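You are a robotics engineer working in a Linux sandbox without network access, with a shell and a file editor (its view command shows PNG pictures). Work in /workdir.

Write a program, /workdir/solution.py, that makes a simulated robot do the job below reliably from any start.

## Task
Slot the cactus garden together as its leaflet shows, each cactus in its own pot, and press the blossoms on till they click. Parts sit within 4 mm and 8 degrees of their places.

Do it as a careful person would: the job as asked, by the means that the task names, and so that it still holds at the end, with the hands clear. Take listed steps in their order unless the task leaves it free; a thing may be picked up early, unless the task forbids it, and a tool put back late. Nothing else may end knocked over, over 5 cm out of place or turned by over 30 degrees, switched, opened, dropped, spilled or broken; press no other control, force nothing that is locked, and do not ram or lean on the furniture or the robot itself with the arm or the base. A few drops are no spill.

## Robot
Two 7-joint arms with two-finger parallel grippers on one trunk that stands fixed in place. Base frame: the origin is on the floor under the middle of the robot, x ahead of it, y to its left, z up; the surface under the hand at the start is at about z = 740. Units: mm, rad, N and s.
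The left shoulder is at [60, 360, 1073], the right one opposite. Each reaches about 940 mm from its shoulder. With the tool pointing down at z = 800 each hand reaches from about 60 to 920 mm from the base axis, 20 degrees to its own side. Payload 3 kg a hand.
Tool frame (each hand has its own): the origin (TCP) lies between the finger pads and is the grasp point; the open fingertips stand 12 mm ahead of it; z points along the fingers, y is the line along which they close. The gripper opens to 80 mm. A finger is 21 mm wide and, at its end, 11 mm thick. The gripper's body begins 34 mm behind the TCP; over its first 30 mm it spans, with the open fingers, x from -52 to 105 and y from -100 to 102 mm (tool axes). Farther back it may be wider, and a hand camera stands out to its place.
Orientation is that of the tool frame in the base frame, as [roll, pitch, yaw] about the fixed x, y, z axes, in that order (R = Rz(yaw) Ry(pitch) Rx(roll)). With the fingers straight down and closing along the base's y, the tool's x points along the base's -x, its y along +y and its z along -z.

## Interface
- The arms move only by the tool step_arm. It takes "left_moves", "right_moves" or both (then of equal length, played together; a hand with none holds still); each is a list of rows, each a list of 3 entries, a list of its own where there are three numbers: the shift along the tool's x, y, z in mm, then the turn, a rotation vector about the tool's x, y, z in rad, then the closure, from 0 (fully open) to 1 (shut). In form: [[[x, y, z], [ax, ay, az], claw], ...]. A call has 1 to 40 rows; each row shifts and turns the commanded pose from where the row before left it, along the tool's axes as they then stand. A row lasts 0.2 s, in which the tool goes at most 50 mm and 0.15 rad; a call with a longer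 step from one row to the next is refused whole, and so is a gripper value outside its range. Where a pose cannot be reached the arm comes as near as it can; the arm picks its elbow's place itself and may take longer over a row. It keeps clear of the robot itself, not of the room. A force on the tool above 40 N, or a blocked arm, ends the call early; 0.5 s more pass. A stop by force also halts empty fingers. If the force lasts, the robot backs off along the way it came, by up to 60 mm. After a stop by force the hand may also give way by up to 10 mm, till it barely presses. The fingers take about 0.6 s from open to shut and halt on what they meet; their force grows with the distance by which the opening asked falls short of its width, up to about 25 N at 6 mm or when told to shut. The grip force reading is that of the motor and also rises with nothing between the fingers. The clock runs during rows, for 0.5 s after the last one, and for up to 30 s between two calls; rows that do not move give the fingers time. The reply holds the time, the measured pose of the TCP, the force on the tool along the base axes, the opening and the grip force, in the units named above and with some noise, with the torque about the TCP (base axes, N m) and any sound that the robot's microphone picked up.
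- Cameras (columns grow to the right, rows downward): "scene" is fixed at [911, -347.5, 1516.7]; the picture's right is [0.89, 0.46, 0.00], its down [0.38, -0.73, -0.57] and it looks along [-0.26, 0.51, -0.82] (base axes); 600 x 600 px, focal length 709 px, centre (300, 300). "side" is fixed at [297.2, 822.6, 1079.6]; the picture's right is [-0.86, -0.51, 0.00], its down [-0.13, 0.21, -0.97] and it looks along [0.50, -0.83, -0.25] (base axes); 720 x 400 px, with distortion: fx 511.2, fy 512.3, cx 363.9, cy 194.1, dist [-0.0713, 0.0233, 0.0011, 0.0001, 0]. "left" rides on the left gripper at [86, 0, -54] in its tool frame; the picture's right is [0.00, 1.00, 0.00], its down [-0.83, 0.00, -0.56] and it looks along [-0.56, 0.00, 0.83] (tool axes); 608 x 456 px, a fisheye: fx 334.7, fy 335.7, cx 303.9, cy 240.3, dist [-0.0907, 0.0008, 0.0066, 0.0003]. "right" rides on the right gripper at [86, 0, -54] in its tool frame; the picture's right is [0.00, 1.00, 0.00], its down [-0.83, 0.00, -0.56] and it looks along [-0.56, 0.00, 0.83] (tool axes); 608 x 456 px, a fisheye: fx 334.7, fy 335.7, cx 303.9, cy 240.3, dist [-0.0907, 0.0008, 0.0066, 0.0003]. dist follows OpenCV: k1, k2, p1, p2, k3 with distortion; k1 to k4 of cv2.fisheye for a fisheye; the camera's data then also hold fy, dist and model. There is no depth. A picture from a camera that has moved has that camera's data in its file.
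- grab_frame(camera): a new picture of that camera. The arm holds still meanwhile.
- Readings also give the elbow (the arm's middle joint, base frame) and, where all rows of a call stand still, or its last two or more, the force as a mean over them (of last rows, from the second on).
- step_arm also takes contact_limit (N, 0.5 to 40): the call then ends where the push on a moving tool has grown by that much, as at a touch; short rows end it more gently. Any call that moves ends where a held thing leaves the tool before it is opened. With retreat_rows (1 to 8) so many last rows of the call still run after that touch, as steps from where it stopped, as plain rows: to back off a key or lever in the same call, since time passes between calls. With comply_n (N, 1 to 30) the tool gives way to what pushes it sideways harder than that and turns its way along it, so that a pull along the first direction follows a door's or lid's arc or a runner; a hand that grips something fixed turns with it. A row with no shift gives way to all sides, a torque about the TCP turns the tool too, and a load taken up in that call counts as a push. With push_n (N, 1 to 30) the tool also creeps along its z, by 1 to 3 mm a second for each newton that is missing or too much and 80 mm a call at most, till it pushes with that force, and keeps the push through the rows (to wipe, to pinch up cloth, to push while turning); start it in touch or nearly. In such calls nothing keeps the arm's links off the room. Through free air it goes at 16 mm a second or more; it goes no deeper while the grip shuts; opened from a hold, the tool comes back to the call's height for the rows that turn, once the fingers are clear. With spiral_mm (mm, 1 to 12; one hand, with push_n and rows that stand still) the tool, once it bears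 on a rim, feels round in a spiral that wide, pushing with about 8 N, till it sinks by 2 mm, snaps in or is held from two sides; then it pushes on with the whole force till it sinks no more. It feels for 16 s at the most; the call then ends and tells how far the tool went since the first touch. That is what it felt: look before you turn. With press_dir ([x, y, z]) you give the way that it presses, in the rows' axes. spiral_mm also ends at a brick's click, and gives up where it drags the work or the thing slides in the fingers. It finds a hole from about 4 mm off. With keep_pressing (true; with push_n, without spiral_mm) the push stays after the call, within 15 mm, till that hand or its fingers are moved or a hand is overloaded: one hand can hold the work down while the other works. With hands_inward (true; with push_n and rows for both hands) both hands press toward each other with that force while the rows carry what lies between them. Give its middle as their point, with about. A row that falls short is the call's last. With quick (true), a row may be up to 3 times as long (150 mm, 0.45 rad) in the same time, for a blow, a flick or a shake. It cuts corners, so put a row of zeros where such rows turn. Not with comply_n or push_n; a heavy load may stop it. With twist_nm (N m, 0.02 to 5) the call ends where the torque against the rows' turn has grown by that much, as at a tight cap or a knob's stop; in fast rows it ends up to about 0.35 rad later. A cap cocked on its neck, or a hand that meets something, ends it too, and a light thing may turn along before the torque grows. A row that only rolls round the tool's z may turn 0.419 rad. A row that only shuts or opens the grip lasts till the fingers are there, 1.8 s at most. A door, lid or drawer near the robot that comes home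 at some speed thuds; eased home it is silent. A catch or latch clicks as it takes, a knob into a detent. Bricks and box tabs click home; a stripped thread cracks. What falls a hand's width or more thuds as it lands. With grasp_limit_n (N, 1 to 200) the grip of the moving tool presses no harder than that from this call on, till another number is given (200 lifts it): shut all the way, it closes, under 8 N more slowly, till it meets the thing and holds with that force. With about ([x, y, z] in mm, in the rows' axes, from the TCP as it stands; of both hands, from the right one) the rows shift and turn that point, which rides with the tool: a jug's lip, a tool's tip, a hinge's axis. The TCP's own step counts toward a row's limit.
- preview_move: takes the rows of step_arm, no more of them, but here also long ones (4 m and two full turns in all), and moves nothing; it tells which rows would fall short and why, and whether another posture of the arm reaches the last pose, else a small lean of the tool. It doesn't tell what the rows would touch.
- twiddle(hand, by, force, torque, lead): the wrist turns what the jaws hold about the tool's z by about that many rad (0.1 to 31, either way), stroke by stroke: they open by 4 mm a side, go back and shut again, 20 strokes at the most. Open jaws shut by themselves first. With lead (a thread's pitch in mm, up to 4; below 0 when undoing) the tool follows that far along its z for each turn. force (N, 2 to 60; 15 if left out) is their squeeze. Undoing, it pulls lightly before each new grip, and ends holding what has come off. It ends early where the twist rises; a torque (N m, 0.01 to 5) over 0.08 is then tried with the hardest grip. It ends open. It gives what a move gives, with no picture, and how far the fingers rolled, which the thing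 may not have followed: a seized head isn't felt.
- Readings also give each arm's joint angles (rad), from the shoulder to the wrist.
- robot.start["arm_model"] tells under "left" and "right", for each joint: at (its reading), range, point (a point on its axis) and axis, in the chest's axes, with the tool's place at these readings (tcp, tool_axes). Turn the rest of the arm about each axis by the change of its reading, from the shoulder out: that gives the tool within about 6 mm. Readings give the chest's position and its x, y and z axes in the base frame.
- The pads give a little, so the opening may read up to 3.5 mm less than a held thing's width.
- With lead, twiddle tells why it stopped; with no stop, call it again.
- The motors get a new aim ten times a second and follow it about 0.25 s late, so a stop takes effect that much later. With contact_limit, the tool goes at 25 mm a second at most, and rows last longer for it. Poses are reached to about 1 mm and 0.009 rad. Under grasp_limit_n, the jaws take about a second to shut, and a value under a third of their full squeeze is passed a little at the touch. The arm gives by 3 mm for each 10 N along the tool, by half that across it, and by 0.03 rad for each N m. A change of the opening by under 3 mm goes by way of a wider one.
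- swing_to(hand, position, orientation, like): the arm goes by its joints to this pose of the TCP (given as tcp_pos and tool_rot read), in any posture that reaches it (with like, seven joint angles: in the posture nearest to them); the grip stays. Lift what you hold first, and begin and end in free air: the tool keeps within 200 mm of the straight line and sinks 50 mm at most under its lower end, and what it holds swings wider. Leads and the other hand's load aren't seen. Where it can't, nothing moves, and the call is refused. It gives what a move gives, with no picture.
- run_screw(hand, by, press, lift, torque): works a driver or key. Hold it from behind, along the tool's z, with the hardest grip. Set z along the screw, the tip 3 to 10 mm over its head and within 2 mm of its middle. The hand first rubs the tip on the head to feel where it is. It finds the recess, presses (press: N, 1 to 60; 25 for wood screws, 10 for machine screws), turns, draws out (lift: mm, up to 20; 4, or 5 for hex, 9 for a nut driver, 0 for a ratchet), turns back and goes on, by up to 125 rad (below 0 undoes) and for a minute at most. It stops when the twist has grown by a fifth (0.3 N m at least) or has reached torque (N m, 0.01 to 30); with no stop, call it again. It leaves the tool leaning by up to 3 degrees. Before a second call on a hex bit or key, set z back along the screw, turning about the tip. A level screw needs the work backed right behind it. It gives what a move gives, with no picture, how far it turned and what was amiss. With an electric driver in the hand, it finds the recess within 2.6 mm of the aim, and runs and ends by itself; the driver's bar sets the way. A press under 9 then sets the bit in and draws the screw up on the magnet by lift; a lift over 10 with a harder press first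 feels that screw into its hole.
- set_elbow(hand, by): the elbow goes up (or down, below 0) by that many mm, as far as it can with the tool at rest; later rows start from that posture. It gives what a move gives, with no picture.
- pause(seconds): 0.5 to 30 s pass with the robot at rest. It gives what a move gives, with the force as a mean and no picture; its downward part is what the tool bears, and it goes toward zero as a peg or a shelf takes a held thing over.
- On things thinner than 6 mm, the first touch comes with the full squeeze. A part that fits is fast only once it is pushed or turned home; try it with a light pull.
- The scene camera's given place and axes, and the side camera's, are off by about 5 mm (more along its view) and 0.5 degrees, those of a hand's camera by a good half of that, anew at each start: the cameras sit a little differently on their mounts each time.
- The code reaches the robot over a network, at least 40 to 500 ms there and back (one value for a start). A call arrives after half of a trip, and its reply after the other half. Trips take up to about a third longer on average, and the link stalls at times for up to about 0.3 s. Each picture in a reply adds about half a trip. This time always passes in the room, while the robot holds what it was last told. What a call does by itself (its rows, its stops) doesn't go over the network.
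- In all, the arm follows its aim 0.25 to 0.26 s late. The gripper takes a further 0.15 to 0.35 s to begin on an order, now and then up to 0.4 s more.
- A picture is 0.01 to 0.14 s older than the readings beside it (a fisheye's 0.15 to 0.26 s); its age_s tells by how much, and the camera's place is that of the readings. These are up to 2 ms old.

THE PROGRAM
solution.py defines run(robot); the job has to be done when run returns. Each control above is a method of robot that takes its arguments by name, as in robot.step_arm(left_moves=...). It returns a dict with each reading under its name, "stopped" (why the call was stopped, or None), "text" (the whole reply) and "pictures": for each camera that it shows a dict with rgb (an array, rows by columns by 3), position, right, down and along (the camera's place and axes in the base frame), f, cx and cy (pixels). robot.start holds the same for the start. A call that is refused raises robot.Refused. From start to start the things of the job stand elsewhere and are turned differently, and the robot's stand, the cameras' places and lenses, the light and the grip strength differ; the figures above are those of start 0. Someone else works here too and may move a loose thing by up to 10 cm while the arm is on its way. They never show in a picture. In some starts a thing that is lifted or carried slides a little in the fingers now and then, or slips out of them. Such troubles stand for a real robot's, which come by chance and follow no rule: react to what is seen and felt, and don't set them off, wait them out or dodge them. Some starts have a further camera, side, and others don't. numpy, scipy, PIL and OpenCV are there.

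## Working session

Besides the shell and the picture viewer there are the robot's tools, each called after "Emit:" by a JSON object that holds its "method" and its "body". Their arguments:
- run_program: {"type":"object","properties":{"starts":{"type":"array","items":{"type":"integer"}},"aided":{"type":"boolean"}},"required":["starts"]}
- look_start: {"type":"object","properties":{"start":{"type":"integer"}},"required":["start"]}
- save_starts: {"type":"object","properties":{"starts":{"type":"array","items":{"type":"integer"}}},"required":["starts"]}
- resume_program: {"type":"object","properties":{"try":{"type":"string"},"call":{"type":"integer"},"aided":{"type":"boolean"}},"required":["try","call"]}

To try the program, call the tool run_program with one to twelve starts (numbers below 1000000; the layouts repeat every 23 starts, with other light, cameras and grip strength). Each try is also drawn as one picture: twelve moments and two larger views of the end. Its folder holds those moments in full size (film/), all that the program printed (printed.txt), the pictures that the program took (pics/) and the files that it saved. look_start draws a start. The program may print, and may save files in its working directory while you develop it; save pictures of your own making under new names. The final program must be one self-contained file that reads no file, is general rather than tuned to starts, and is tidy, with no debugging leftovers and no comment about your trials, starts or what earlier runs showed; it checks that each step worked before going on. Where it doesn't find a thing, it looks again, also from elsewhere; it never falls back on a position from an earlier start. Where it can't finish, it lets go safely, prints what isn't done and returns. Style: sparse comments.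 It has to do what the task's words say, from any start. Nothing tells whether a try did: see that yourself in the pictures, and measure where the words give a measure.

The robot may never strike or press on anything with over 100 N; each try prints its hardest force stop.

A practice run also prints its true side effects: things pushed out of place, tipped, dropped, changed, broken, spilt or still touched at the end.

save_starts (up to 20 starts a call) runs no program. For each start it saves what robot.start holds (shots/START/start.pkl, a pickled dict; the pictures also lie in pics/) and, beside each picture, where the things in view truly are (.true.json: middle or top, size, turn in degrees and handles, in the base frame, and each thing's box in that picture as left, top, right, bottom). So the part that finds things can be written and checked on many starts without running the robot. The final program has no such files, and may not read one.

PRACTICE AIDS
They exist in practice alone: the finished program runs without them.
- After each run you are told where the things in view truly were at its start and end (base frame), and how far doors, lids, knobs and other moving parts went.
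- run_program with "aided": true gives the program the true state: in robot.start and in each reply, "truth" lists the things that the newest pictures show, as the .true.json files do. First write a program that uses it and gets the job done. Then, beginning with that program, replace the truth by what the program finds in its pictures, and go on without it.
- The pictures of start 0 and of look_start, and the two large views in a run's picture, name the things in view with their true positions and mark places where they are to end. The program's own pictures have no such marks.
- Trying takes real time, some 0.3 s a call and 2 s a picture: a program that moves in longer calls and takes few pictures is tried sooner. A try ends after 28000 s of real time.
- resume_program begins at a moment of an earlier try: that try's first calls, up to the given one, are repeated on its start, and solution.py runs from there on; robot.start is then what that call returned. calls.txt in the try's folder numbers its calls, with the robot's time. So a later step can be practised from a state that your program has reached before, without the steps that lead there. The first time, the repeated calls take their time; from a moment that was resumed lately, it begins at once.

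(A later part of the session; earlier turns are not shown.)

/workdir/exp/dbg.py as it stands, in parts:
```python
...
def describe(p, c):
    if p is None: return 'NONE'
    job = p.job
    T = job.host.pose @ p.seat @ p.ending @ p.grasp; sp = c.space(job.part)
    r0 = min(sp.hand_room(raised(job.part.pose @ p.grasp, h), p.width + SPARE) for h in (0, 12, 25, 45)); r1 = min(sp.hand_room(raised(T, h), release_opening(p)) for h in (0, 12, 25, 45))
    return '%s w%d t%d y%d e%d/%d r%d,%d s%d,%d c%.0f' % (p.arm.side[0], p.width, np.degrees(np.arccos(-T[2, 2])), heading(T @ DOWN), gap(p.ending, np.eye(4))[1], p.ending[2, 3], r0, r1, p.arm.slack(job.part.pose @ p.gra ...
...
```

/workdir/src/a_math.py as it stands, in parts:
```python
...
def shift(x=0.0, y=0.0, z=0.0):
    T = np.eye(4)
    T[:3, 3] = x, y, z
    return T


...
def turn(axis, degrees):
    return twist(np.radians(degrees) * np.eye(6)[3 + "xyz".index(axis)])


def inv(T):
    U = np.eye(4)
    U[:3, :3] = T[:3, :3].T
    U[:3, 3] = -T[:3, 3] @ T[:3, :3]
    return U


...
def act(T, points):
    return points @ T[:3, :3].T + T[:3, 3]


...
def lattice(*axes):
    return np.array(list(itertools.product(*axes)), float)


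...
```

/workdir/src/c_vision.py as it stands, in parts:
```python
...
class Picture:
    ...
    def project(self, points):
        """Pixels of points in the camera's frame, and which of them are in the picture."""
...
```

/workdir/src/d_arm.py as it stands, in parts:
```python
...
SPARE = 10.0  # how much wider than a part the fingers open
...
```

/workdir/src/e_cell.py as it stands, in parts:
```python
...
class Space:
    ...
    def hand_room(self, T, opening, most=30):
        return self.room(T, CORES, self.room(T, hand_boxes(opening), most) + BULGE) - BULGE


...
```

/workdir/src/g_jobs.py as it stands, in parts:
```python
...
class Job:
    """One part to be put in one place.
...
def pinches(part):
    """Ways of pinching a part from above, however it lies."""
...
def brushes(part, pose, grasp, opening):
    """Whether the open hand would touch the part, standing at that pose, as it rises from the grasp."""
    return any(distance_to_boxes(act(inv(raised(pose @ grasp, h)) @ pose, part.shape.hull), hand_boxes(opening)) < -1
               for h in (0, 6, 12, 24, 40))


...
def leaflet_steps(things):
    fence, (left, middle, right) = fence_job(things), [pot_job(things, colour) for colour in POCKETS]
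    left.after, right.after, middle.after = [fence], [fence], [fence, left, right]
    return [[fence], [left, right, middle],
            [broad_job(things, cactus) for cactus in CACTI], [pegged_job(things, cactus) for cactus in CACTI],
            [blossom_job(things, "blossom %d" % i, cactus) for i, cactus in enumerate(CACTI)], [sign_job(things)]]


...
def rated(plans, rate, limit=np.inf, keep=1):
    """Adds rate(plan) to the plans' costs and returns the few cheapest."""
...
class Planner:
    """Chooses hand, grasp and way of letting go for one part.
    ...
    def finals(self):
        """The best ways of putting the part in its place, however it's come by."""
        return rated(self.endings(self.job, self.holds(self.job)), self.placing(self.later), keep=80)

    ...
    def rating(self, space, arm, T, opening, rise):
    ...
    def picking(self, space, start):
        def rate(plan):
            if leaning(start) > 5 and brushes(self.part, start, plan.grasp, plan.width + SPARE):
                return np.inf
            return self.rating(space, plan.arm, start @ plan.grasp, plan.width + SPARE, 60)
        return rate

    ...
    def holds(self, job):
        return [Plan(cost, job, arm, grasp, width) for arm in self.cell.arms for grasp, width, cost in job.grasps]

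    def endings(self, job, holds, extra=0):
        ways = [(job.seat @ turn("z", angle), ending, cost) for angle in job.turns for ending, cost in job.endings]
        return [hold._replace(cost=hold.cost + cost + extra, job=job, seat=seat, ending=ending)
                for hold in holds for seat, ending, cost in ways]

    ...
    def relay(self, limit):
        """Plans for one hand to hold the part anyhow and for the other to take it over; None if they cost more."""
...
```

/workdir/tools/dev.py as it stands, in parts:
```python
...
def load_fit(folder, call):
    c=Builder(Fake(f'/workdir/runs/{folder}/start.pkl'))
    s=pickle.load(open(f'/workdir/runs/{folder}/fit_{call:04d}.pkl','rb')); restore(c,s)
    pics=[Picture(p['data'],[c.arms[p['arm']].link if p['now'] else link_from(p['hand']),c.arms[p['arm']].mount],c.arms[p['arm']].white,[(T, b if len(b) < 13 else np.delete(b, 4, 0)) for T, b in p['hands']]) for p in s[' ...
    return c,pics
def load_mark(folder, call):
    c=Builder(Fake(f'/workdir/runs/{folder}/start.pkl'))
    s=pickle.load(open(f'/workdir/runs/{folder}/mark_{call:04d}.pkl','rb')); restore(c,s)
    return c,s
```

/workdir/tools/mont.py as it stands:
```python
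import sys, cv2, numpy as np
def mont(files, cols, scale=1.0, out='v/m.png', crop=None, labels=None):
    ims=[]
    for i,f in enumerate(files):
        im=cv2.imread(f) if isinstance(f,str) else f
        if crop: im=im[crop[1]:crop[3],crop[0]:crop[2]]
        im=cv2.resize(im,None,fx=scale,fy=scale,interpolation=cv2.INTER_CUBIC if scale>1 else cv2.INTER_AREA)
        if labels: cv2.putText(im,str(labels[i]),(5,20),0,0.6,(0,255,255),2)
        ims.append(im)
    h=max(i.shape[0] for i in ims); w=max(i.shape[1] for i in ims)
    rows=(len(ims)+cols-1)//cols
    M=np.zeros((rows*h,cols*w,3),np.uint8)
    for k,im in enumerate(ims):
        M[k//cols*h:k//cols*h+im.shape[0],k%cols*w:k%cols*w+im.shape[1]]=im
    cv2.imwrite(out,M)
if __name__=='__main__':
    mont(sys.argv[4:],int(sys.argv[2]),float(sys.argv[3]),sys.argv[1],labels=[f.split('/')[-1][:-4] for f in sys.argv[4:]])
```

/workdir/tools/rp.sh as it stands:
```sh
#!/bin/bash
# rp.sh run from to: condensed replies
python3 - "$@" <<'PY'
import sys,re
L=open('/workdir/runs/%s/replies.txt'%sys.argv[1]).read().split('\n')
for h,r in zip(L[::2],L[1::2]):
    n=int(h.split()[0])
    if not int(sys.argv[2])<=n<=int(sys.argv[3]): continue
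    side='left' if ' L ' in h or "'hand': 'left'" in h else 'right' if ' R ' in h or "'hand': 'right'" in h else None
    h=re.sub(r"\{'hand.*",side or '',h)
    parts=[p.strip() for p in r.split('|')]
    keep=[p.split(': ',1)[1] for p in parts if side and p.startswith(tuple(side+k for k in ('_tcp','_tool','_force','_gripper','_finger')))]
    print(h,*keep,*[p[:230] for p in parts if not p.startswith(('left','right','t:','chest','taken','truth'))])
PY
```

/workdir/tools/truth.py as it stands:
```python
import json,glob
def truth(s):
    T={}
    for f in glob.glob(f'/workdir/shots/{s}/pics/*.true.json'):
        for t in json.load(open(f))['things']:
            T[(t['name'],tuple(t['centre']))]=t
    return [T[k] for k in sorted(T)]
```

View /workdir/runs/032_start27/film.png

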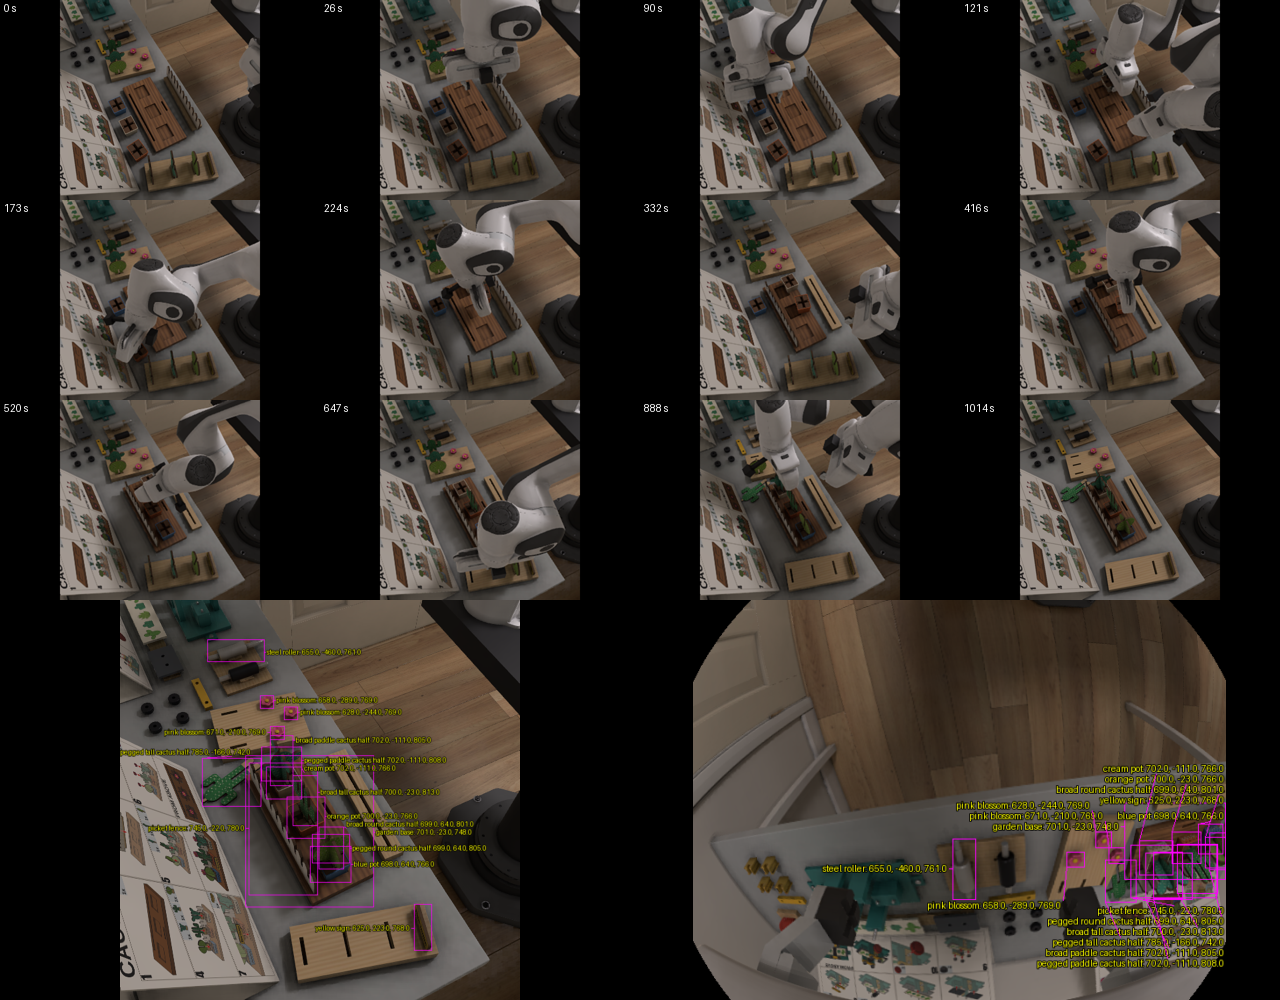

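```bash
cd /workdir && for d in runs/*/; do if [ -f $d/log.txt ]; then n=$(grep -c 'INJECT' $d/log.txt); s=$(grep -E 'TRUE SLIDE|slipped out' $d/log.txt | wc -l); [ $n -eq 0 ] && [ $s -gt 0 ] && { echo "== $d"; grep -E 'TRUE SLIDE|slipped out' $d/log.txt | cut -c1-120| head -8; }; fi; done 2>/dev/null | tail -120; ls runs | wc -l; ls runs | cut -d_ -f1 | uniq -c | tr '\n' ' '
```

```text
== runs/020_start19/
    raise Lost("the %s has slipped out of the hand" % part.name)
<run_path>.Lost: the orange pot has slipped out of the hand
== runs/024_start5/
    raise Lost("the %s has slipped out of the hand" % part.name)
<run_path>.Lost: the blue pot has slipped out of the hand
== runs/025_start1/
  TRUE SLIDE 165 cream pot [-0.51 -0.2  -3.51] 51.7
  TRUE SLIDE 257 broad paddle [-0.06 -1.76  8.1 ] 4.7
  TRUE SLIDE 363 pegged paddle [ 2.48  0.61 -1.81] 4.6
  TRUE SLIDE 395 pegged round [-2.7  -0.56  1.33] 4.6
== runs/025_start10/
  TRUE SLIDE 273 broad round [ 1.29 -3.01 -0.4 ] 4.9
  TRUE SLIDE 489 blossom 1 [ 2.39 -0.48 -3.43] 22.4
  TRUE SLIDE 506 blossom 1 [-0.47 -1.84 -2.71] 22.6
  TRUE SLIDE 507 blossom 1 [ 1.78  2.77 -0.56] 22.5
== runs/025_start2/
    raise Lost("the %s has slipped out of the hand" % part.name)
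<run_path>.Lost: the orange pot has slipped out of the hand
== runs/025_start22/
  TRUE SLIDE 86 fence [ 0.04 -0.73  3.6 ] 4.7
  TRUE SLIDE 146 cream pot [-0.1  -0.58 -4.39] 51.8
  TRUE SLIDE 320 broad round [-2.16  1.3   2.62] 5.0
  TRUE SLIDE 329 broad round [ 1.36 -3.64 -2.72] 5.0
  TRUE SLIDE 358 broad tall [-0.3   0.05 28.38] 4.4
  TRUE SLIDE 561 blossom 2 [-3.2   2.09  6.78] 0.3
  TRUE SLIDE 568 blossom 2 [ 1.02  0.47 12.44] 0.3
  TRUE SLIDE 571 blossom 2 [-2.13 -1.91  9.93] 0.3
== runs/025_start5/
  TRUE SLIDE 502 blossom 2 [-1.69  2.62 -0.27] 23.4
  TRUE SLIDE 505 blossom 2 [ 2.79 -1.47  0.29] 23.4
== runs/028_start11/
  TRUE SLIDE 306 broad paddle [0.24 0.76 3.9 ] 4.4
== runs/028_start3/
  TRUE SLIDE 129 blue pot [2.38 2.26 0.96] 51.6
  TRUE SLIDE 135 blue pot [-1.18 -2.4  -2.19] 51.6
  TRUE SLIDE 171 cream pot [-0.49 -2.96 -1.06] 51.7
  TRUE SLIDE 344 broad tall [ 1.04 -0.41  3.6 ] 4.6
  TRUE SLIDE 352 broad tall [-2.93 -0.4   0.51] 4.6
== runs/028_start4/
  TRUE SLIDE 50 cream pot [-2.43 -1.18  1.36] 51.6
  TRUE SLIDE 252 broad tall [-0.8   1.02 51.64] 0.0
TROUBLE the broad tall has slipped out of the hand
  TRUE SLIDE 285 broad paddle [-0.55 -0.3   3.05] 4.6
  TRUE SLIDE 390 pegged paddle [-1.82 -0.72  3.11] 4.7
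== runs/028_start6/
  TRUE SLIDE 194 orange pot [-3.89 -0.06 28.44] 0.0
TROUBLE the orange pot has slipped out of the hand
  TRUE SLIDE 262 broad tall [ 2.36 -0.15  4.41] 4.4
  TRUE SLIDE 385 pegged round [ 1.34 -0.54  2.94] 4.9
== runs/028_start8/
  TRUE SLIDE 90 cream pot [-0.76 -2.22 -1.99] 51.7
  TRUE SLIDE 190 cream pot [-2.99  0.25  0.51] 52.1
  TRUE SLIDE 279 broad paddle [-1.55  0.59  8.08] 4.4
  TRUE SLIDE 375 pegged paddle [-0.44  2.4   2.71] 4.7
  TRUE SLIDE 379 pegged paddle [ 1.54 -2.55 -1.9 ] 4.7
  TRUE SLIDE 386 pegged paddle [-2.69  1.56  1.4 ] 4.7
  TRUE SLIDE 406 pegged round [2.57 1.09 7.  ] 4.1
  TRUE SLIDE 480 blossom 1 [-87.94   4.34  55.33] 0.0
== runs/029_start13/
  TRUE SLIDE 450 blossom 1 [-1.36  2.74  0.33] 23.9
== runs/029_start17/
  TRUE SLIDE 256 broad paddle [-0.02  1.28  2.83] 4.8
  TRUE SLIDE 259 broad paddle [ 1.35 -1.44 -3.14] 4.8
  TRUE SLIDE 445 blossom 1 [0.74 2.74 1.91] 23.8
== runs/029_start18/
  TRUE SLIDE 400 pegged round [-2.42 -0.16 -2.07] 4.6
  TRUE SLIDE 407 pegged round [ 2.62 -1.    2.07] 4.5
== runs/029_start2/
  TRUE SLIDE 64 blue pot [-1.22  0.77  3.1 ] 66.4
  TRUE SLIDE 302 orange pot [-1.69  2.44  1.08] 51.5
  TRUE SLIDE 464 pegged tall [-0.58  2.92 -0.85] 4.3
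  TRUE SLIDE 521 pegged round [-2.27 -0.58  4.32] 4.8
== runs/029_start20/
  TRUE SLIDE 59 cream pot [ 2.92 -1.55  0.78] 51.9
  TRUE SLIDE 349 broad paddle [ 3.79 -0.17  0.37] 4.5
  TRUE SLIDE 445 pegged tall [-2.52 -0.91  2.07] 4.6
  TRUE SLIDE 494 pegged round [1.93 0.33 2.95] 4.8
== runs/029_start9/
  TRUE SLIDE 48 blue pot [-0.01  3.03  2.03] 66.9
  TRUE SLIDE 127 fence [2.45 0.3  2.3 ] 4.5
  TRUE SLIDE 260 broad tall [-1.74 -1.9   6.48] 4.6
  TRUE SLIDE 262 broad tall [ 1.13  1.62 -2.77] 4.6
  TRUE SLIDE 269 broad tall [ 0.43 -1.67  2.58] 4.6
== runs/030_start24/
  TRUE SLIDE 102 fence [1.13 0.71 3.1 ] 4.5
  TRUE SLIDE 103 fence [-0.11  0.51 -3.3 ] 4.5
  TRUE SLIDE 107 fence [ 0.1  -0.62  3.11] 4.5
  TRUE SLIDE 206 orange pot [-0.86  0.45 -3.5 ] 51.9
  TRUE SLIDE 266 broad paddle [ 0.23 -3.35 -2.17] 4.2
  TRUE SLIDE 274 broad paddle [-2.46  0.13  2.29] 4.2
  TRUE SLIDE 584 sign [0.31 3.37 0.2 ] 65.2
== runs/030_start26/
  TRUE SLIDE 253 broad paddle [-0.11 -0.32  3.72] 4.5
  TRUE SLIDE 254 broad paddle [-1.35 -0.04  4.15] 4.5
  TRUE SLIDE 523 sign [ 0.91 -0.23 -3.33] 65.0
== runs/030_start30/
  TRUE SLIDE 117 fence [ 0.9   1.63 27.  ] 3.7
  TRUE SLIDE 405 pegged paddle [-0.04 -0.19  5.2 ] 4.5
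  TRUE SLIDE 410 pegged paddle [ 1.45 -0.9   2.7 ] 4.3
  TRUE SLIDE 537 blossom 1 [ 1.88 -2.41  0.17] 23.8
== runs/030_start37/
  TRUE SLIDE 86 cream pot [-2.19 -2.27  0.31] 51.9
  TRUE SLIDE 148 fence [ 1.49 -2.57  1.28] 4.4
  TRUE SLIDE 216 cream pot [ 2.45 -2.16  1.07] 52.0
  TRUE SLIDE 398 pegged tall [-1.75  1.23 -2.33] 4.7
  TRUE SLIDE 452 pegged round [-0.75  0.07  3.84] 4.9
== runs/030_start38/
  TRUE SLIDE 135 fence [1.05 0.87 4.9 ] 4.3
  TRUE SLIDE 303 broad tall [ 2.52 -0.45  1.57] 4.7
  TRUE SLIDE 310 broad tall [-2.76  0.69 -1.25] 4.7
  TRUE SLIDE 577 blossom 2 [ 1.25  0.26 -2.78] 23.5
== runs/030_start44/
  TRUE SLIDE 55 blue pot [0.26 0.68 3.08] 52.1
80
      1 003       1 004       1 005       1 006       1 007       1 008       1 009       1 010       4 011       1 012       1 013       1 014       1 015       1 016       1 017       1 018       6 019       6 020       1 021       1 022       1 023       6 024       6 025       1 026       1 027       6 028       6 029       8 030       6 031       6 032 
```

```bash
cd /workdir && tools/rp.sh 028_start4 246 253 | cut -c1-260; echo; tools/rp.sh 028_start6 188 195| cut -c1-260; echo; tools/rp.sh 028_start8 472 481| cut -c1-260; echo; tools/rp.sh 030_start30 108 118| cut -c1-260; echo;  tools/rp.sh 025_start22 350 358| cut -c1-260
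```

```text
246 step_arm L n=2 {} [800.1, 175.0, 834.6] [-3.13, 0.002, -1.845] [0.0, -0.4, 0.7] 14.4 0.1
247 step_arm L n=1 {} [799.2, 175.0, 835.3] [-3.131, 0.002, -1.845] [-0.4, 1.7, -0.6] 4.4 43.0
248 step_arm L n=6 {'contact_limit': 10} [799.4, 174.1, 859.8] [-3.13, 0.002, -1.845] [0.2, -0.5, -0.4] 4.4 43.3
249 step_arm L n=4 {} [798.7, 174.6, 884.4] [-3.131, 0.002, -1.845] [-0.4, -0.1, 0.0] 4.4 43.0
250 swing_to  n=0 left [799.2, 174.7, 939.9] [-3.131, 0.002, -1.845] [0.8, 1.0, -0.4] 4.4 43.1
251 swing_to  n=0 left [698.2, -24.8, 940.1] [3.116, -0.003, 1.584] [-0.1, -0.7, -0.3] 4.4 42.9
252 swing_to  n=0 left [698.0, -24.5, 898.4] [3.116, -0.003, 1.584] [0.1, 0.6, 0.3] 0.0 33.7
253 step_arm L n=3 {} [697.9, -24.3, 898.1] [3.116, -0.005, 1.584] [0.4, -0.3, -1.1] 0.0 33.4 stopped in row 2 (left hand): the held thing left the tool; the commanded pose is now the measured one

188 step_arm L n=6 {'contact_limit': 10} [806.2, 273.0, 793.9] [-3.131, -0.146, -3.115] [-0.2, 0.4, 0.0] 52.0 23.7
189 step_arm L n=4 {} [806.7, 273.0, 819.1] [-3.131, -0.146, -3.115] [0.6, 0.1, -0.7] 52.0 24.0
190 grab_frame  n=0 {'camera': 'left'}
191 swing_to  n=0 left [808.3, 273.9, 880.3] [-3.131, -0.146, -3.115] [0.4, 0.7, 0.2] 52.0 24.1
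192 swing_to  n=0 left [702.9, 133.3, 879.6] [-3.132, -0.144, 0.015] [-0.1, -0.2, -0.8] 52.0 23.8
193 swing_to  n=0 left [704.6, 133.4, 809.9] [-3.13, -0.144, 0.015] [-0.1, -0.2, -1.1] 52.0 23.8
194 swing_to  n=0 right [594.3, -53.5, 895.3] [3.139, 0.628, -2.095] [1.1, -0.4, -0.2] 80.0 0.1 stopped (left hand): the held thing left the tool; the commanded pose is now the measured one
195 step_arm L n=3 {} [704.5, 133.7, 810.0] [-3.13, -0.144, 0.017] [0.3, 0.1, 0.0] 0.0 18.7

472 step_arm R n=4 {} [679.9, -272.2, 807.2] [-3.137, 0.003, -1.626] [-0.6, -0.3, -0.5] 32.1 0.1
473 step_arm R n=6 {'contact_limit': 6} [681.3, -269.8, 777.5] [-3.137, 0.003, -1.626] [-0.1, 0.4, -0.6] 32.1 0.0
474 step_arm R n=2 {} [681.3, -269.9, 777.6] [-3.137, 0.003, -1.626] [-0.2, -0.3, 0.9] 32.1 0.1
475 step_arm R n=1 {} [681.3, -269.9, 777.5] [-3.137, 0.003, -1.626] [-0.6, 0.5, -0.3] 23.5 34.1
476 step_arm R n=5 {'contact_limit': 10} [681.2, -270.9, 803.9] [-3.137, 0.003, -1.626] [0.7, 0.1, 0.9] 23.5 34.1
477 step_arm R n=4 {} [680.3, -271.2, 829.8] [-3.137, 0.003, -1.626] [-0.4, 0.6, -0.1] 23.5 34.0
478 grab_frame  n=0 {'camera': 'right'}
479 swing_to  n=0 right [681.0, -271.9, 920.6] [-3.137, 0.003, -1.626] [-0.3, -0.3, 0.7] 23.5 34.1
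480 swing_to  n=0 right [714.4, -5.3, 919.1] [3.14, -0.025, -1.618] [1.0, 0.2, -0.1] 0.0 25.8 heard: thud stopped (right hand): the held thing left the tool; the commanded pose is now the measured one
481 step_arm L n=3 {} [426.2, 423.2, 1012.3] [-3.14, 0.002, -2.968] [-0.7, -0.2, 0.6] 13.6 0.1

108 step_arm R n=1 {} [546.2, -40.1, 848.4] [3.141, 0.617, 3.139] [-0.2, 0.0, -0.1] 14.7 0.0
109 swing_to  n=0 right [601.8, -38.7, 899.2] [-3.136, -0.003, -1.721] [-0.3, -0.5, -0.1] 14.7 0.0
110 swing_to  n=0 right [602.9, -40.7, 844.5] [-3.133, 0.0, -1.724] [0.3, -0.7, 0.8] 14.7 0.0
111 grab_frame  n=0 {'camera': 'right'}
112 step_arm R n=4 {} [602.4, -39.3, 818.3] [-3.14, 0.002, -1.723] [0.4, -0.3, 1.1] 14.7 0.1
113 step_arm R n=6 {'contact_limit': 6} [603.0, -39.8, 788.8] [-3.14, 0.002, -1.723] [-0.2, -0.1, -0.5] 14.7 0.0
114 step_arm R n=2 {} [603.1, -39.8, 788.9] [-3.14, 0.002, -1.723] [-0.2, 0.7, 1.0] 14.7 0.1
115 step_arm R n=1 {} [603.2, -39.8, 788.9] [-3.139, 0.002, -1.724] [-0.4, 0.1, -0.2] 4.3 43.5
116 step_arm R n=6 {'contact_limit': 10} [601.0, -39.7, 813.6] [-3.14, 0.002, -1.723] [0.1, 0.5, 0.3] 4.3 43.2
117 step_arm R n=4 {} [602.7, -39.1, 837.6] [-3.14, 0.002, -1.723] [0.0, 0.1, 0.1] 3.7 43.1
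118 swing_to  n=0 right [602.2, -38.8, 859.3] [-3.14, 0.002, -1.723] [-0.9, -0.7, -0.9] 3.7 43.2

350 swing_to  n=0 left [593.2, 35.7, 899.9] [3.124, -0.002, 1.575] [0.3, -0.5, 0.6] 4.6 25.0
351 swing_to  n=0 left [710.6, 1.9, 897.7] [-3.128, 0.006, 1.511] [0.3, 0.0, 0.3] 4.6 25.1
352 swing_to  n=0 right [587.9, -95.8, 891.2] [-3.135, 0.628, -2.44] [-0.2, -0.1, 0.8] 60.6 0.1
353 grab_frame  n=0 {'camera': 'left'}
354 grab_frame  n=0 {'camera': 'right'}
355 step_arm L n=5 {} [708.5, 0.9, 876.4] [-3.128, 0.006, 1.511] [0.0, 0.5, -0.2] 4.6 25.0
356 grab_frame  n=0 {'camera': 'left'}
357 grab_frame  n=0 {'camera': 'right'}
358 step_arm L n=3 {} [707.7, 1.4, 874.7] [-3.136, 0.013, 1.502] [0.3, -0.2, -0.5] 4.4 25.3
```

```bash
cd /workdir && for r in 020_start19 024_start5 025_start2; do n=$(grep -cE '^[0-9]+ ' runs/$r/replies.txt); tools/rp.sh $r $((n-7)) $n | cut -c1-240; echo; done; tools/rp.sh 025_start22 553 562| cut -c1-240
```

```text
80 swing_to  n=0 left [815.6, 179.6, 839.5] [-3.134, -0.001, 2.956] [0.2, -1.0, -0.2] 0.2 20.3 stopped (left hand): the held thing left the tool; the commanded pose is now the measured one
81 step_arm L n=1 {} [815.7, 180.1, 839.6] [-3.134, -0.001, 2.956] [-1.1, -0.5, 0.4] 0.2 20.0
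82 swing_to  n=0 left [756.0, 264.2, 946.6] [-3.137, 0.012, 2.057] [-0.6, 0.1, -0.6] 0.2 20.2
83 grab_frame  n=0 {'camera': 'left'}
84 swing_to  n=0 left [761.7, 182.0, 963.7] [3.139, -0.249, 3.11] [0.4, -0.2, -1.1] 0.2 20.8
85 grab_frame  n=0 {'camera': 'left'}
86 swing_to  n=0 left [718.1, 105.0, 937.3] [3.138, 0.096, -2.394] [0.9, -0.4, -0.8] 0.2 19.6
87 grab_frame  n=0 {'camera': 'left'}

150 swing_to  n=0 left [703.2, 122.7, 839.3] [3.14, -0.003, -3.139] [-0.6, 1.1, 0.1] 0.2 31.8 stopped (left hand): the held thing left the tool; the commanded pose is now the measured one
151 step_arm L n=1 {} [703.2, 122.7, 839.2] [3.14, -0.003, -3.139] [-1.0, -0.7, 0.0] 0.2 31.7
152 swing_to  n=0 left [655.2, 210.4, 952.3] [-3.141, 0.022, 2.096] [-0.7, 0.5, -0.5] 0.2 31.7
153 grab_frame  n=0 {'camera': 'left'}
154 swing_to  n=0 left [663.5, 124.9, 972.0] [3.14, -0.247, -3.137] [0.1, -1.0, -0.8] 0.2 31.7
155 grab_frame  n=0 {'camera': 'left'}
156 swing_to  n=0 left [620.5, 42.0, 943.4] [-3.138, 0.101, -2.354] [-0.4, 0.6, 0.2] 0.2 32.1
157 grab_frame  n=0 {'camera': 'left'}

216 grab_frame  n=0 {'camera': 'left'}
217 step_arm L n=4 {} [659.7, -15.6, 818.6] [-3.139, -0.264, 0.281] [0.4, 0.4, -0.3] 62.8 0.1
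218 step_arm L n=6 {'contact_limit': 6} [660.2, -14.5, 789.0] [-3.139, -0.264, 0.281] [0.1, 0.5, -0.3] 62.8 0.1
219 step_arm L n=2 {} [660.2, -14.8, 789.4] [-3.139, -0.264, 0.281] [0.3, -0.6, -0.3] 62.8 0.2
220 step_arm L n=1 {} [660.2, -14.5, 790.0] [-3.139, -0.264, 0.281] [0.4, 0.1, -0.2] 51.9 24.4
221 step_arm L n=6 {'contact_limit': 10} [660.6, -16.7, 814.7] [-3.141, -0.259, 0.281] [0.0, -0.6, -0.1] 0.0 14.3 stopped in row 6 (left hand): the held thing left the tool; the commanded pose is now the measured one
222 step_arm L n=1 {} [660.6, -16.7, 814.6] [-3.141, -0.259, 0.281] [-0.1, -1.1, 0.9] 0.0 15.3
223 swing_to  n=0 left [425.0, 424.4, 1014.3] [3.141, -0.001, -2.965] [-0.9, -0.1, 0.5] 0.0 15.4

553 swing_to  n=0 right [700.9, -87.9, 922.7] [-3.113, -0.027, -1.792] [0.7, 0.3, 0.6] 32.2 0.0
554 grab_frame  n=0 {'camera': 'right'}
555 step_arm R n=4 {} [701.3, -88.8, 898.8] [3.133, 0.037, -1.799] [0.4, -0.1, -0.1] 32.2 0.1
556 step_arm R n=7 {'contact_limit': 6} [703.0, -87.6, 868.3] [3.133, 0.037, -1.799] [0.5, -0.1, 0.3] 32.2 0.1
557 step_arm R n=2 {} [702.9, -87.7, 867.8] [3.133, 0.037, -1.799] [0.2, -0.2, 0.4] 32.2 0.1
558 step_arm R n=1 {} [702.5, -86.8, 868.8] [3.133, 0.037, -1.797] [0.4, -0.2, 0.4] 22.3 24.7
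559 step_arm R n=5 {'contact_limit': 10} [701.6, -86.6, 895.1] [3.133, 0.039, -1.799] [-0.1, 0.0, -1.4] 0.3 19.3
560 step_arm R n=4 {} [701.5, -86.9, 894.9] [3.133, 0.037, -1.799] [0.4, -0.8, 0.8] 0.3 18.5 stopped in row 1 (right hand): the held thing left the tool; the commanded pose is now the measured one
561 swing_to  n=0 right [702.9, -88.4, 901.8] [-3.138, -0.004, -1.631] [0.6, 0.3, -0.5] 0.3 18.5
```

```bash
cd /workdir && for n in 25 29 31 34; do echo "== $n"; grep -n -E 'INJECT|look for|closer|TROUBLE|NONE|relay' runs/032_start$n/log.txt | cut -c1-150 | awk -F: '!seen[$2 $3]++' | head -16; ls runs/032_start$n/mark_* | tail -1; done; python3 - <<'E'
import cv2,numpy as np,glob
ims=[cv2.imread(sorted(glob.glob(f'/workdir/runs/032_start{n}/film/*.png'))[-1]) for n in (25,29,31,34)]
ims=[cv2.convertScaleAbs(i,alpha=1.6) for i in ims]
cv2.imwrite('/workdir/v/a.png',np.vstack([np.hstack(ims[:2]),np.hstack(ims[2:])]))
E
```

```text
== 25
78:INJECT fence True [671.13 -15.37 854.58]
280:INJECT blossom 0 True [697.38 -48.57 912.37]
282:TROUBLE the blossom 0 has slipped out of the hand
284:  look for blossom 0 None [0.33 0.32 0.31 0.3  0.28 0.28] [665.77   0.2  770.17] 163
285:  closer [0.34 0.33 0.32 0.3  0.3 ] [665.57  -0.23 770.38] 165
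287:blossom 0 NONE 
runs/032_start25/mark_0610.pkl
== 29
149:INJECT pegged tall True [ 712.59   39.57 1012.92]
151:TROUBLE the pegged tall has slipped out of the hand
153:  look for pegged tall None [0.45 0.29 0.27 0.25 0.25 0.23] [830.12 208.04 741.92] 88
154:  closer [0.5  0.27 0.26 0.25 0.23] [829.   208.57 743.13] 90
156:pegged tall NONE 
runs/032_start29/mark_0402.pkl
== 31
182:INJECT pegged tall True [ 744.06 -150.25 1028.79]
184:TROUBLE the pegged tall has slipped out of the hand
186:  look for pegged tall None [0.32 0.31 0.27 0.26 0.25 0.24] [ 751.19 -140.52  745.97] 16
187:  closer [0.35 0.32 0.28 0.26 0.25] [ 750.84 -142.32  746.46] 17
189:pegged tall NONE 
192:pegged paddle NONE 
201:INJECT pegged round True [727.2   10.43 979.49]
203:TROUBLE the pegged round has slipped out of the hand
205:  look for pegged round None [0.5  0.38 0.36 0.29 0.28 0.26] [823.16 147.11 740.18] 89
206:  closer [0.55 0.39 0.38 0.27 0.25] [822.34 147.01 741.33] 89
208:pegged round NONE 
runs/032_start31/mark_0420.pkl
== 34
147:INJECT broad tall True [742.04 104.77 930.34]
149:TROUBLE the broad tall has slipped out of the hand
151:  look for broad tall None [0.2  0.16 0.15 0.15 0.15 0.15] [742.69 150.93 738.01] 22
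152:  closer [0.27 0.25 0.2  0.18 0.14] [724.74 227.01 778.52] 79
154:broad tall NONE 
155:  relay l w5 t16 y-87 e0/0 r12,12 s52,52 c7 @[ 31 246]/13 | r w5 t0 y92 e0/0 r-45,30 s21,42 c0
157:TROUBLE the broad tall is not to be seen in its place
159:  look for broad tall None [0.22 0.21 0.2  0.19 0.19 0.19] [725.75 230.51 776.88] 79
160:  closer [0.23 0.23 0.23 0.23 0.17] [735.1   91.36 782.96] 87
161:  look for broad tall 0 [0.23 0.22 0.22 0.18 0.18 0.17] [731.66 121.08 771.39] 62
162:  closer [0.26 0.23 0.23 0.22 0.19] [731.85 120.27 770.58] 60
163:  look for broad tall 200 [0.24 0.14 0.13 0.1  0.01] [723.71 228.28 778.22] 78
164:  closer [0.24 0.12 0.12 0.11 0.01] [724.07 229.84 777.47] 79
165:  look for broad tall -200 [0.19 0.17 0.16 0.15 0.15 0.14] [726.15 221.63 781.55] 88
166:  closer [0.21 0.2  0.18 0.15 0.1 ] [727.44 220.44 782.12] 88
runs/032_start34/mark_0307.pkl
```

View /workdir/v/a.png

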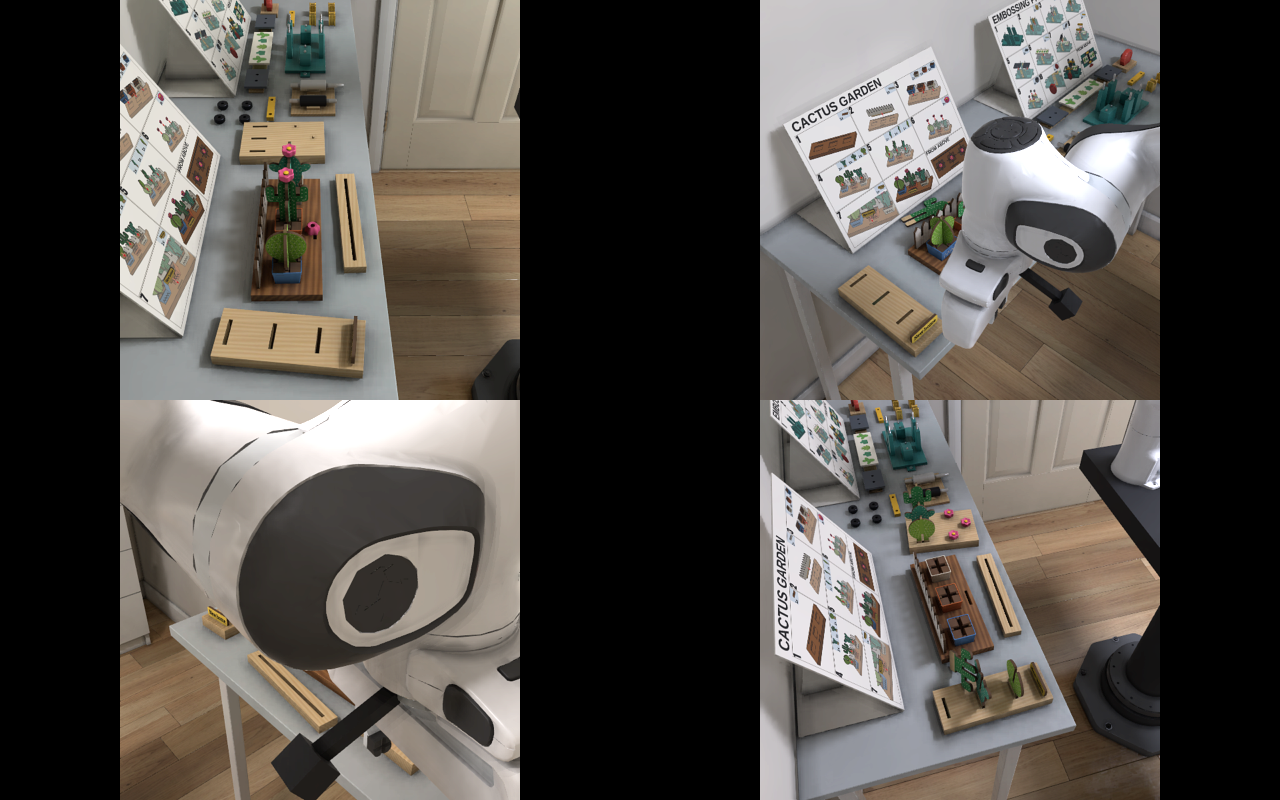

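```bash
cd /workdir && export OMP_NUM_THREADS=1 OPENBLAS_NUM_THREADS=1 && cat > tools/reach.py <<'E'
exec(open('/workdir/tools/dev.py').read())
def jobs_of(c):
    return {j.part.name: j for js in leaflet_steps(c.things) for j in js}
for folder, call, name in (('032_start25', 610, 'blossom 0'), ('032_start27', 486, 'pegged tall'), ('032_start29', 402, 'pegged tall'), ('032_start31', 420, 'pegged round'), ('032_start31', 420, 'pegged tall')):
    c, s = load_mark(folder, call); job = jobs_of(c)[name]; part = job.part
    P = Planner(c, job); t0 = time.time()
    pts = act(part.pose, part.shape.hull)
    print('==', folder, name, 'in base', act(inv(c.things['base'].pose), pts).min(0).round(), act(inv(c.things['base'].pose), pts).max(0).round())
    g = pinches(part)
    lying = Job(part, job.host, inv(job.host.pose) @ part.pose, 0, g, (0,))
    f = rated(P.endings(lying, P.holds(lying)), P.picking(P.now, part.pose), keep=500)
    print('pinches', len(g), 'feasible', len(f), [describe(p, c) for p in f[:2]], round(time.time() - t0, 1))
    top = pts[np.random.default_rng(0).permutation(len(pts))[:12]]
    res = []
    for yaw, tilt, roll in lattice(range(0, 360, 15), (0, 15, -15, 30, -30, 45, 55), (0, 10, -10, 20, -20)):
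        T = turn('z', yaw) @ turn('y', 180) @ turn('y', -tilt) @ turn('x', roll)
        tips = act(T, lattice((-9, 9), (-9, 9), [12]))
        lowest = tips[tips[:, 2] < tips[:, 2].min() + 0.5].mean(0)
        for p in top:
            U = shift(*np.r_[p[:2], pts[:, 2].max()] - lowest) @ T
            room = P.now.hand_room(U, 0, 12)
            if room > 0.5:
                for a in c.arms:
                    r = P.rating(P.now, a, U, 0, 50)
                    if r < np.inf: res.append((r, a.side, yaw, tilt, roll, round(room, 1), p.round()))
    res.sort(key=lambda r: r[0]); print('touches', len(res), round(time.time() - t0, 1)); [print('   ', r) for r in res[:4]]
E
python3 tools/reach.py 2>&1 | sed 's/np.float64//g'
```

```text
== 032_start25 blossom 0 in base [-54. -12.  14.] [-29.  13.  31.]
pinches 1156 feasible 0 [] 3.4
touches 28 18.1
    ((5.247740048317503), 'left', (150.0), (-30.0), (20.0), (6.1), array([652.,  -0., 759.]))
    ((5.247740048317503), 'right', (150.0), (-30.0), (20.0), (6.1), array([652.,  -0., 759.]))
    ((8.589722470359472), 'left', (330.0), (30.0), (-20.0), (2.9), array([652.,  -0., 759.]))
    ((8.589722470359472), 'right', (330.0), (30.0), (-20.0), (2.9), array([652.,  -0., 759.]))
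== 032_start27 pegged tall in base [  19. -175.    1.] [ 142. -102.    7.]
pinches 1058 feasible 1 ['r w67 t0 y18 e0/0 r2,2 s15,15 c25 @[  21 -162]/-163'] 2.5
touches 46 10.6
    ((1.7515771568076257), 'right', (0.0), (0.0), (0.0), (6.9), array([ 811., -188.,  742.]))
    ((1.7839838205995502), 'right', (345.0), (0.0), (-10.0), (6.3), array([ 816., -191.,  742.]))
    ((1.7864321646788968), 'right', (0.0), (0.0), (-10.0), (6.3), array([ 811., -188.,  742.]))
    ((2.058843086078106), 'right', (0.0), (15.0), (-10.0), (5.9), array([ 816., -191.,  742.]))
== 032_start29 pegged tall in base [ 67. -46.  -0.] [138.  77.   6.]
pinches 1058 feasible 0 [] 2.8
touches 2 11.8
    ((86.55278823833707), 'left', (15.0), (-15.0), (20.0), (0.9), array([814., 146., 746.]))
    ((180.16387572723224), 'left', (15.0), (-15.0), (20.0), (0.6), array([813., 202., 740.]))
== 032_start31 pegged round in base [73. 53. -2.] [136. 152.   6.]
pinches 611 feasible 0 [] 1.3
touches 3 8.8
    ((4.499736055621563), 'left', (0.0), (15.0), (10.0), (4.1), array([825., 142., 744.]))
    ((7.790186238474718), 'left', (0.0), (0.0), (10.0), (5.0), array([825., 142., 744.]))
    ((31.932545950903425), 'left', (0.0), (15.0), (0.0), (1.5), array([825., 142., 744.]))
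== 032_start31 pegged tall in base [ -18. -143.    3.] [  48. -102.  125.]
pinches 1068 feasible 418 ['r w5 t9 y-20 e0/0 r12,12 s31,31 c5 @[  30 -135]/-111', 'r w5 t9 y159 e0/0 r12,12 s31,31 c5 @[  30 -135]/-111'] 2.7
touches 10348 23.2
    (0.054761904761905456, 'right', (0.0), (0.0), (0.0), 12.0, array([ 738., -135.,  746.]))
    (0.054761904761905456, 'right', (0.0), (0.0), (0.0), 12.0, array([ 766., -131.,  835.]))
    (0.054761904761905456, 'right', (0.0), (0.0), (0.0), 12.0, array([ 701., -114.,  826.]))
    (0.054761904761905456, 'right', (0.0), (0.0), (0.0), 12.0, array([ 735., -130.,  807.]))
```

```bash
cd /workdir && export OMP_NUM_THREADS=1 OPENBLAS_NUM_THREADS=1 && sed -n 182,200p runs/032_start31/log.txt | cut -c1-200; cat > /tmp/t.py <<'E'
exec(open('/workdir/tools/dev.py').read())
c, s = load_mark('032_start31', 420)
print([(n, t.strayed, t.missing) for n, t in c.things.items() if t.strayed or t.missing])
job = {j.part.name: j for js in leaflet_steps(c.things) for j in js}['pegged tall']
P = Planner(c, job)
print(len(P.finals), [describe(p, c) for p in P.finals[:3]])
print(len(rated(P.holds(job), P.picking(P.now, job.part.pose), keep=40)))
for g,w,_ in job.grasps[:12]:
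    print(round(P.now.hand_room(job.part.pose @ g, w+SPARE),1), brushes(job.part, job.part.pose, g, w+SPARE))
r = P.relay(np.inf); print(r and [describe(p, c) for p in r])
E
python3 /tmp/t.py; grep -E 'pegged tall|broad' runs/032_start31/moves.txt | tail -8
```

```text
INJECT pegged tall True [ 744.06 -150.25 1028.79]
  TRUE SLIDE 364 pegged tall [  5.81  30.9  181.14] 14.5
TROUBLE the pegged tall has slipped out of the hand
#365 trouble t=816 cpu=144
  look for pegged tall None [0.32 0.31 0.27 0.26 0.25 0.24] [ 751.19 -140.52  745.97] 16
  closer [0.35 0.32 0.28 0.26 0.25] [ 750.84 -142.32  746.46] 17
pegged tall [-0.5  2.6  6.6] lean 17 true 26 at [739.0, -131.0, 799.0]
pegged tall NONE 
base [ 0.5 -0.3  0.1] 0.2; pegged tall [-0.5  2.6  6.6] lean 17 true 26 at [739.0, -131.0, 799.0]
#386 pegged tall done t=861 cpu=173
pegged paddle NONE 
base [ 0.5 -0.3  0.1] 0.2; pegged paddle [-0.6  0.4  0.1] 0.4
#386 pegged paddle done t=861 cpu=173
pegged round r w5 t7 y1 e0/24 r4,10 s36,28 c11 
  agree [0.39]
  agree [0.62]
 pick [ 1.    0.49  0.04  0.09 -0.12 -0.41] [0.37, 0.61]
 width 4.4 5.0 [ 0.3  0.1 -1.3]
pegged round r w5 t7 y1 e0/24 r29,10 s35,28 c3 HELD
[('pegged round', True, False), ('pegged tall', True, False)]
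80 ['r w5 t0 y-177 e0/24 r-3,6 s54,36 c4', 'r w5 t0 y2 e0/24 r-3,6 s54,36 c4', 'r w5 t0 y2 e0/24 r-3,6 s54,36 c4']
0
-3.0 False
-3.1 False
-3.5 False
-3.0 False
-9.2 False
-3.0 False
-14.9 False
-3.3 False
-17.5 False
-3.0 False
-3.5 False
-3.1 False
None
332 broad round cactus half [713.0, 80.0, 852.0] yaw -89.0 tilt 0
336 broad round cactus half [715.0, 82.0, 832.0] yaw -88.0 tilt 0
343 broad round cactus half [715.0, 82.0, 801.0] yaw -88.0 tilt 1
360 pegged tall cactus half [757.0, -271.0, 831.0] yaw -2.0 tilt 3
361 pegged tall cactus half [757.0, -270.0, 857.0] yaw -2.0 tilt 3
362 pegged tall cactus half [757.0, -270.0, 933.0] yaw -2.0 tilt 3
363 pegged tall cactus half [745.0, -152.0, 982.0] yaw -2.0 tilt 3
364 pegged tall cactus half [739.0, -131.0, 799.0] yaw 1.0 tilt 26
```

```bash
cd /workdir && export OMP_NUM_THREADS=1 OPENBLAS_NUM_THREADS=1 && tail -4 runs/032_start34/moves.txt; ls runs/032_start34/fit_0[23]* | tail -12 | tr '\n' ' '; cat tools/show.py; cat tools/mont.py
```

```text
281 broad tall cactus half [773.0, 218.0, 853.0] yaw -88.0 tilt 0
282 broad tall cactus half [773.0, 218.0, 908.0] yaw -88.0 tilt 0
283 broad tall cactus half [742.0, 104.0, 899.0] yaw -87.0 tilt 1
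284 broad tall cactus half [725.0, 161.0, 789.0] yaw -105.0 tilt 52
runs/032_start34/fit_0242.pkl runs/032_start34/fit_0255.pkl runs/032_start34/fit_0259.pkl runs/032_start34/fit_0267.pkl runs/032_start34/fit_0272.pkl runs/032_start34/fit_0275.pkl runs/032_start34/fit_0303.pkl runs/032_start34/fit_0307.pkl runs/032_start34/fit_0323.pkl runs/032_start34/fit_0335.pkl runs/032_start34/fit_0347.pkl runs/032_start34/fit_0359.pkl exec(open('/workdir/tools/dev.py').read())
# show.py folder call names(comma) scale [crop radius]
c,pics=load_fit(sys.argv[1],int(sys.argv[2]))
things=[c.things[n] for n in sys.argv[3].split(',')]
sc=float(sys.argv[4]) if len(sys.argv)>4 else 1.5
ims=[]
for p in pics:
    crop=None
    if len(sys.argv)>5:
        r=int(sys.argv[5]); z=float(sys.argv[6]) if len(sys.argv)>6 else 10
        uv=p.project(act(inv(p.pose)@things[0].pose,np.array([[0,0,z]])))[0][0]
        crop=(max(0,uv[0]-r),max(0,uv[1]-r),max(0,uv[0]-r)+2*r,max(0,uv[1]-r)+2*r)
    ims.append(overlay(p,things,c.scene,sc,crop,gain=1.3))
mont(ims,2,1,'/workdir/v/a.png')
import sys, cv2, numpy as np
def mont(files, cols, scale=1.0, out='v/m.png', crop=None, labels=None):
    ims=[]
    for i,f in enumerate(files):
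        im=cv2.imread(f) if isinstance(f,str) else f
        if crop: im=im[crop[1]:crop[3],crop[0]:crop[2]]
        im=cv2.resize(im,None,fx=scale,fy=scale,interpolation=cv2.INTER_CUBIC if scale>1 else cv2.INTER_AREA)
        if labels: cv2.putText(im,str(labels[i]),(5,20),0,0.6,(0,255,255),2)
        ims.append(im)
    h=max(i.shape[0] for i in ims); w=max(i.shape[1] for i in ims)
    rows=(len(ims)+cols-1)//cols
    M=np.zeros((rows*h,cols*w,3),np.uint8)
    for k,im in enumerate(ims):
        M[k//cols*h:k//cols*h+im.shape[0],k%cols*w:k%cols*w+im.shape[1]]=im
    cv2.imwrite(out,M)
if __name__=='__main__':
    mont(sys.argv[4:],int(sys.argv[2]),float(sys.argv[3]),sys.argv[1],labels=[f.split('/')[-1][:-4] for f in sys.argv[4:]])
```

```bash
cd /workdir && export OMP_NUM_THREADS=1 OPENBLAS_NUM_THREADS=1 && cat > /tmp/t.py <<'E'
exec(open('/workdir/tools/dev.py').read())
c,pics=load_fit('032_start34',303)
ims=[]
for p in pics:
    uv=p.project(act(inv(p.pose),np.array([[725,161,789.]])))[0][0].astype(int); r=130
    im=cv2.convertScaleAbs(p.data['rgb'][:,:,::-1],alpha=1.4)
    im=cv2.copyMakeBorder(im,r,r,r,r,cv2.BORDER_CONSTANT)[uv[1]:uv[1]+2*r,uv[0]:uv[0]+2*r]
    ims.append(im)
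mont(ims,4,1.2,'/workdir/v/a.png')
E
python3 /tmp/t.py
```

```text
(no output)
```

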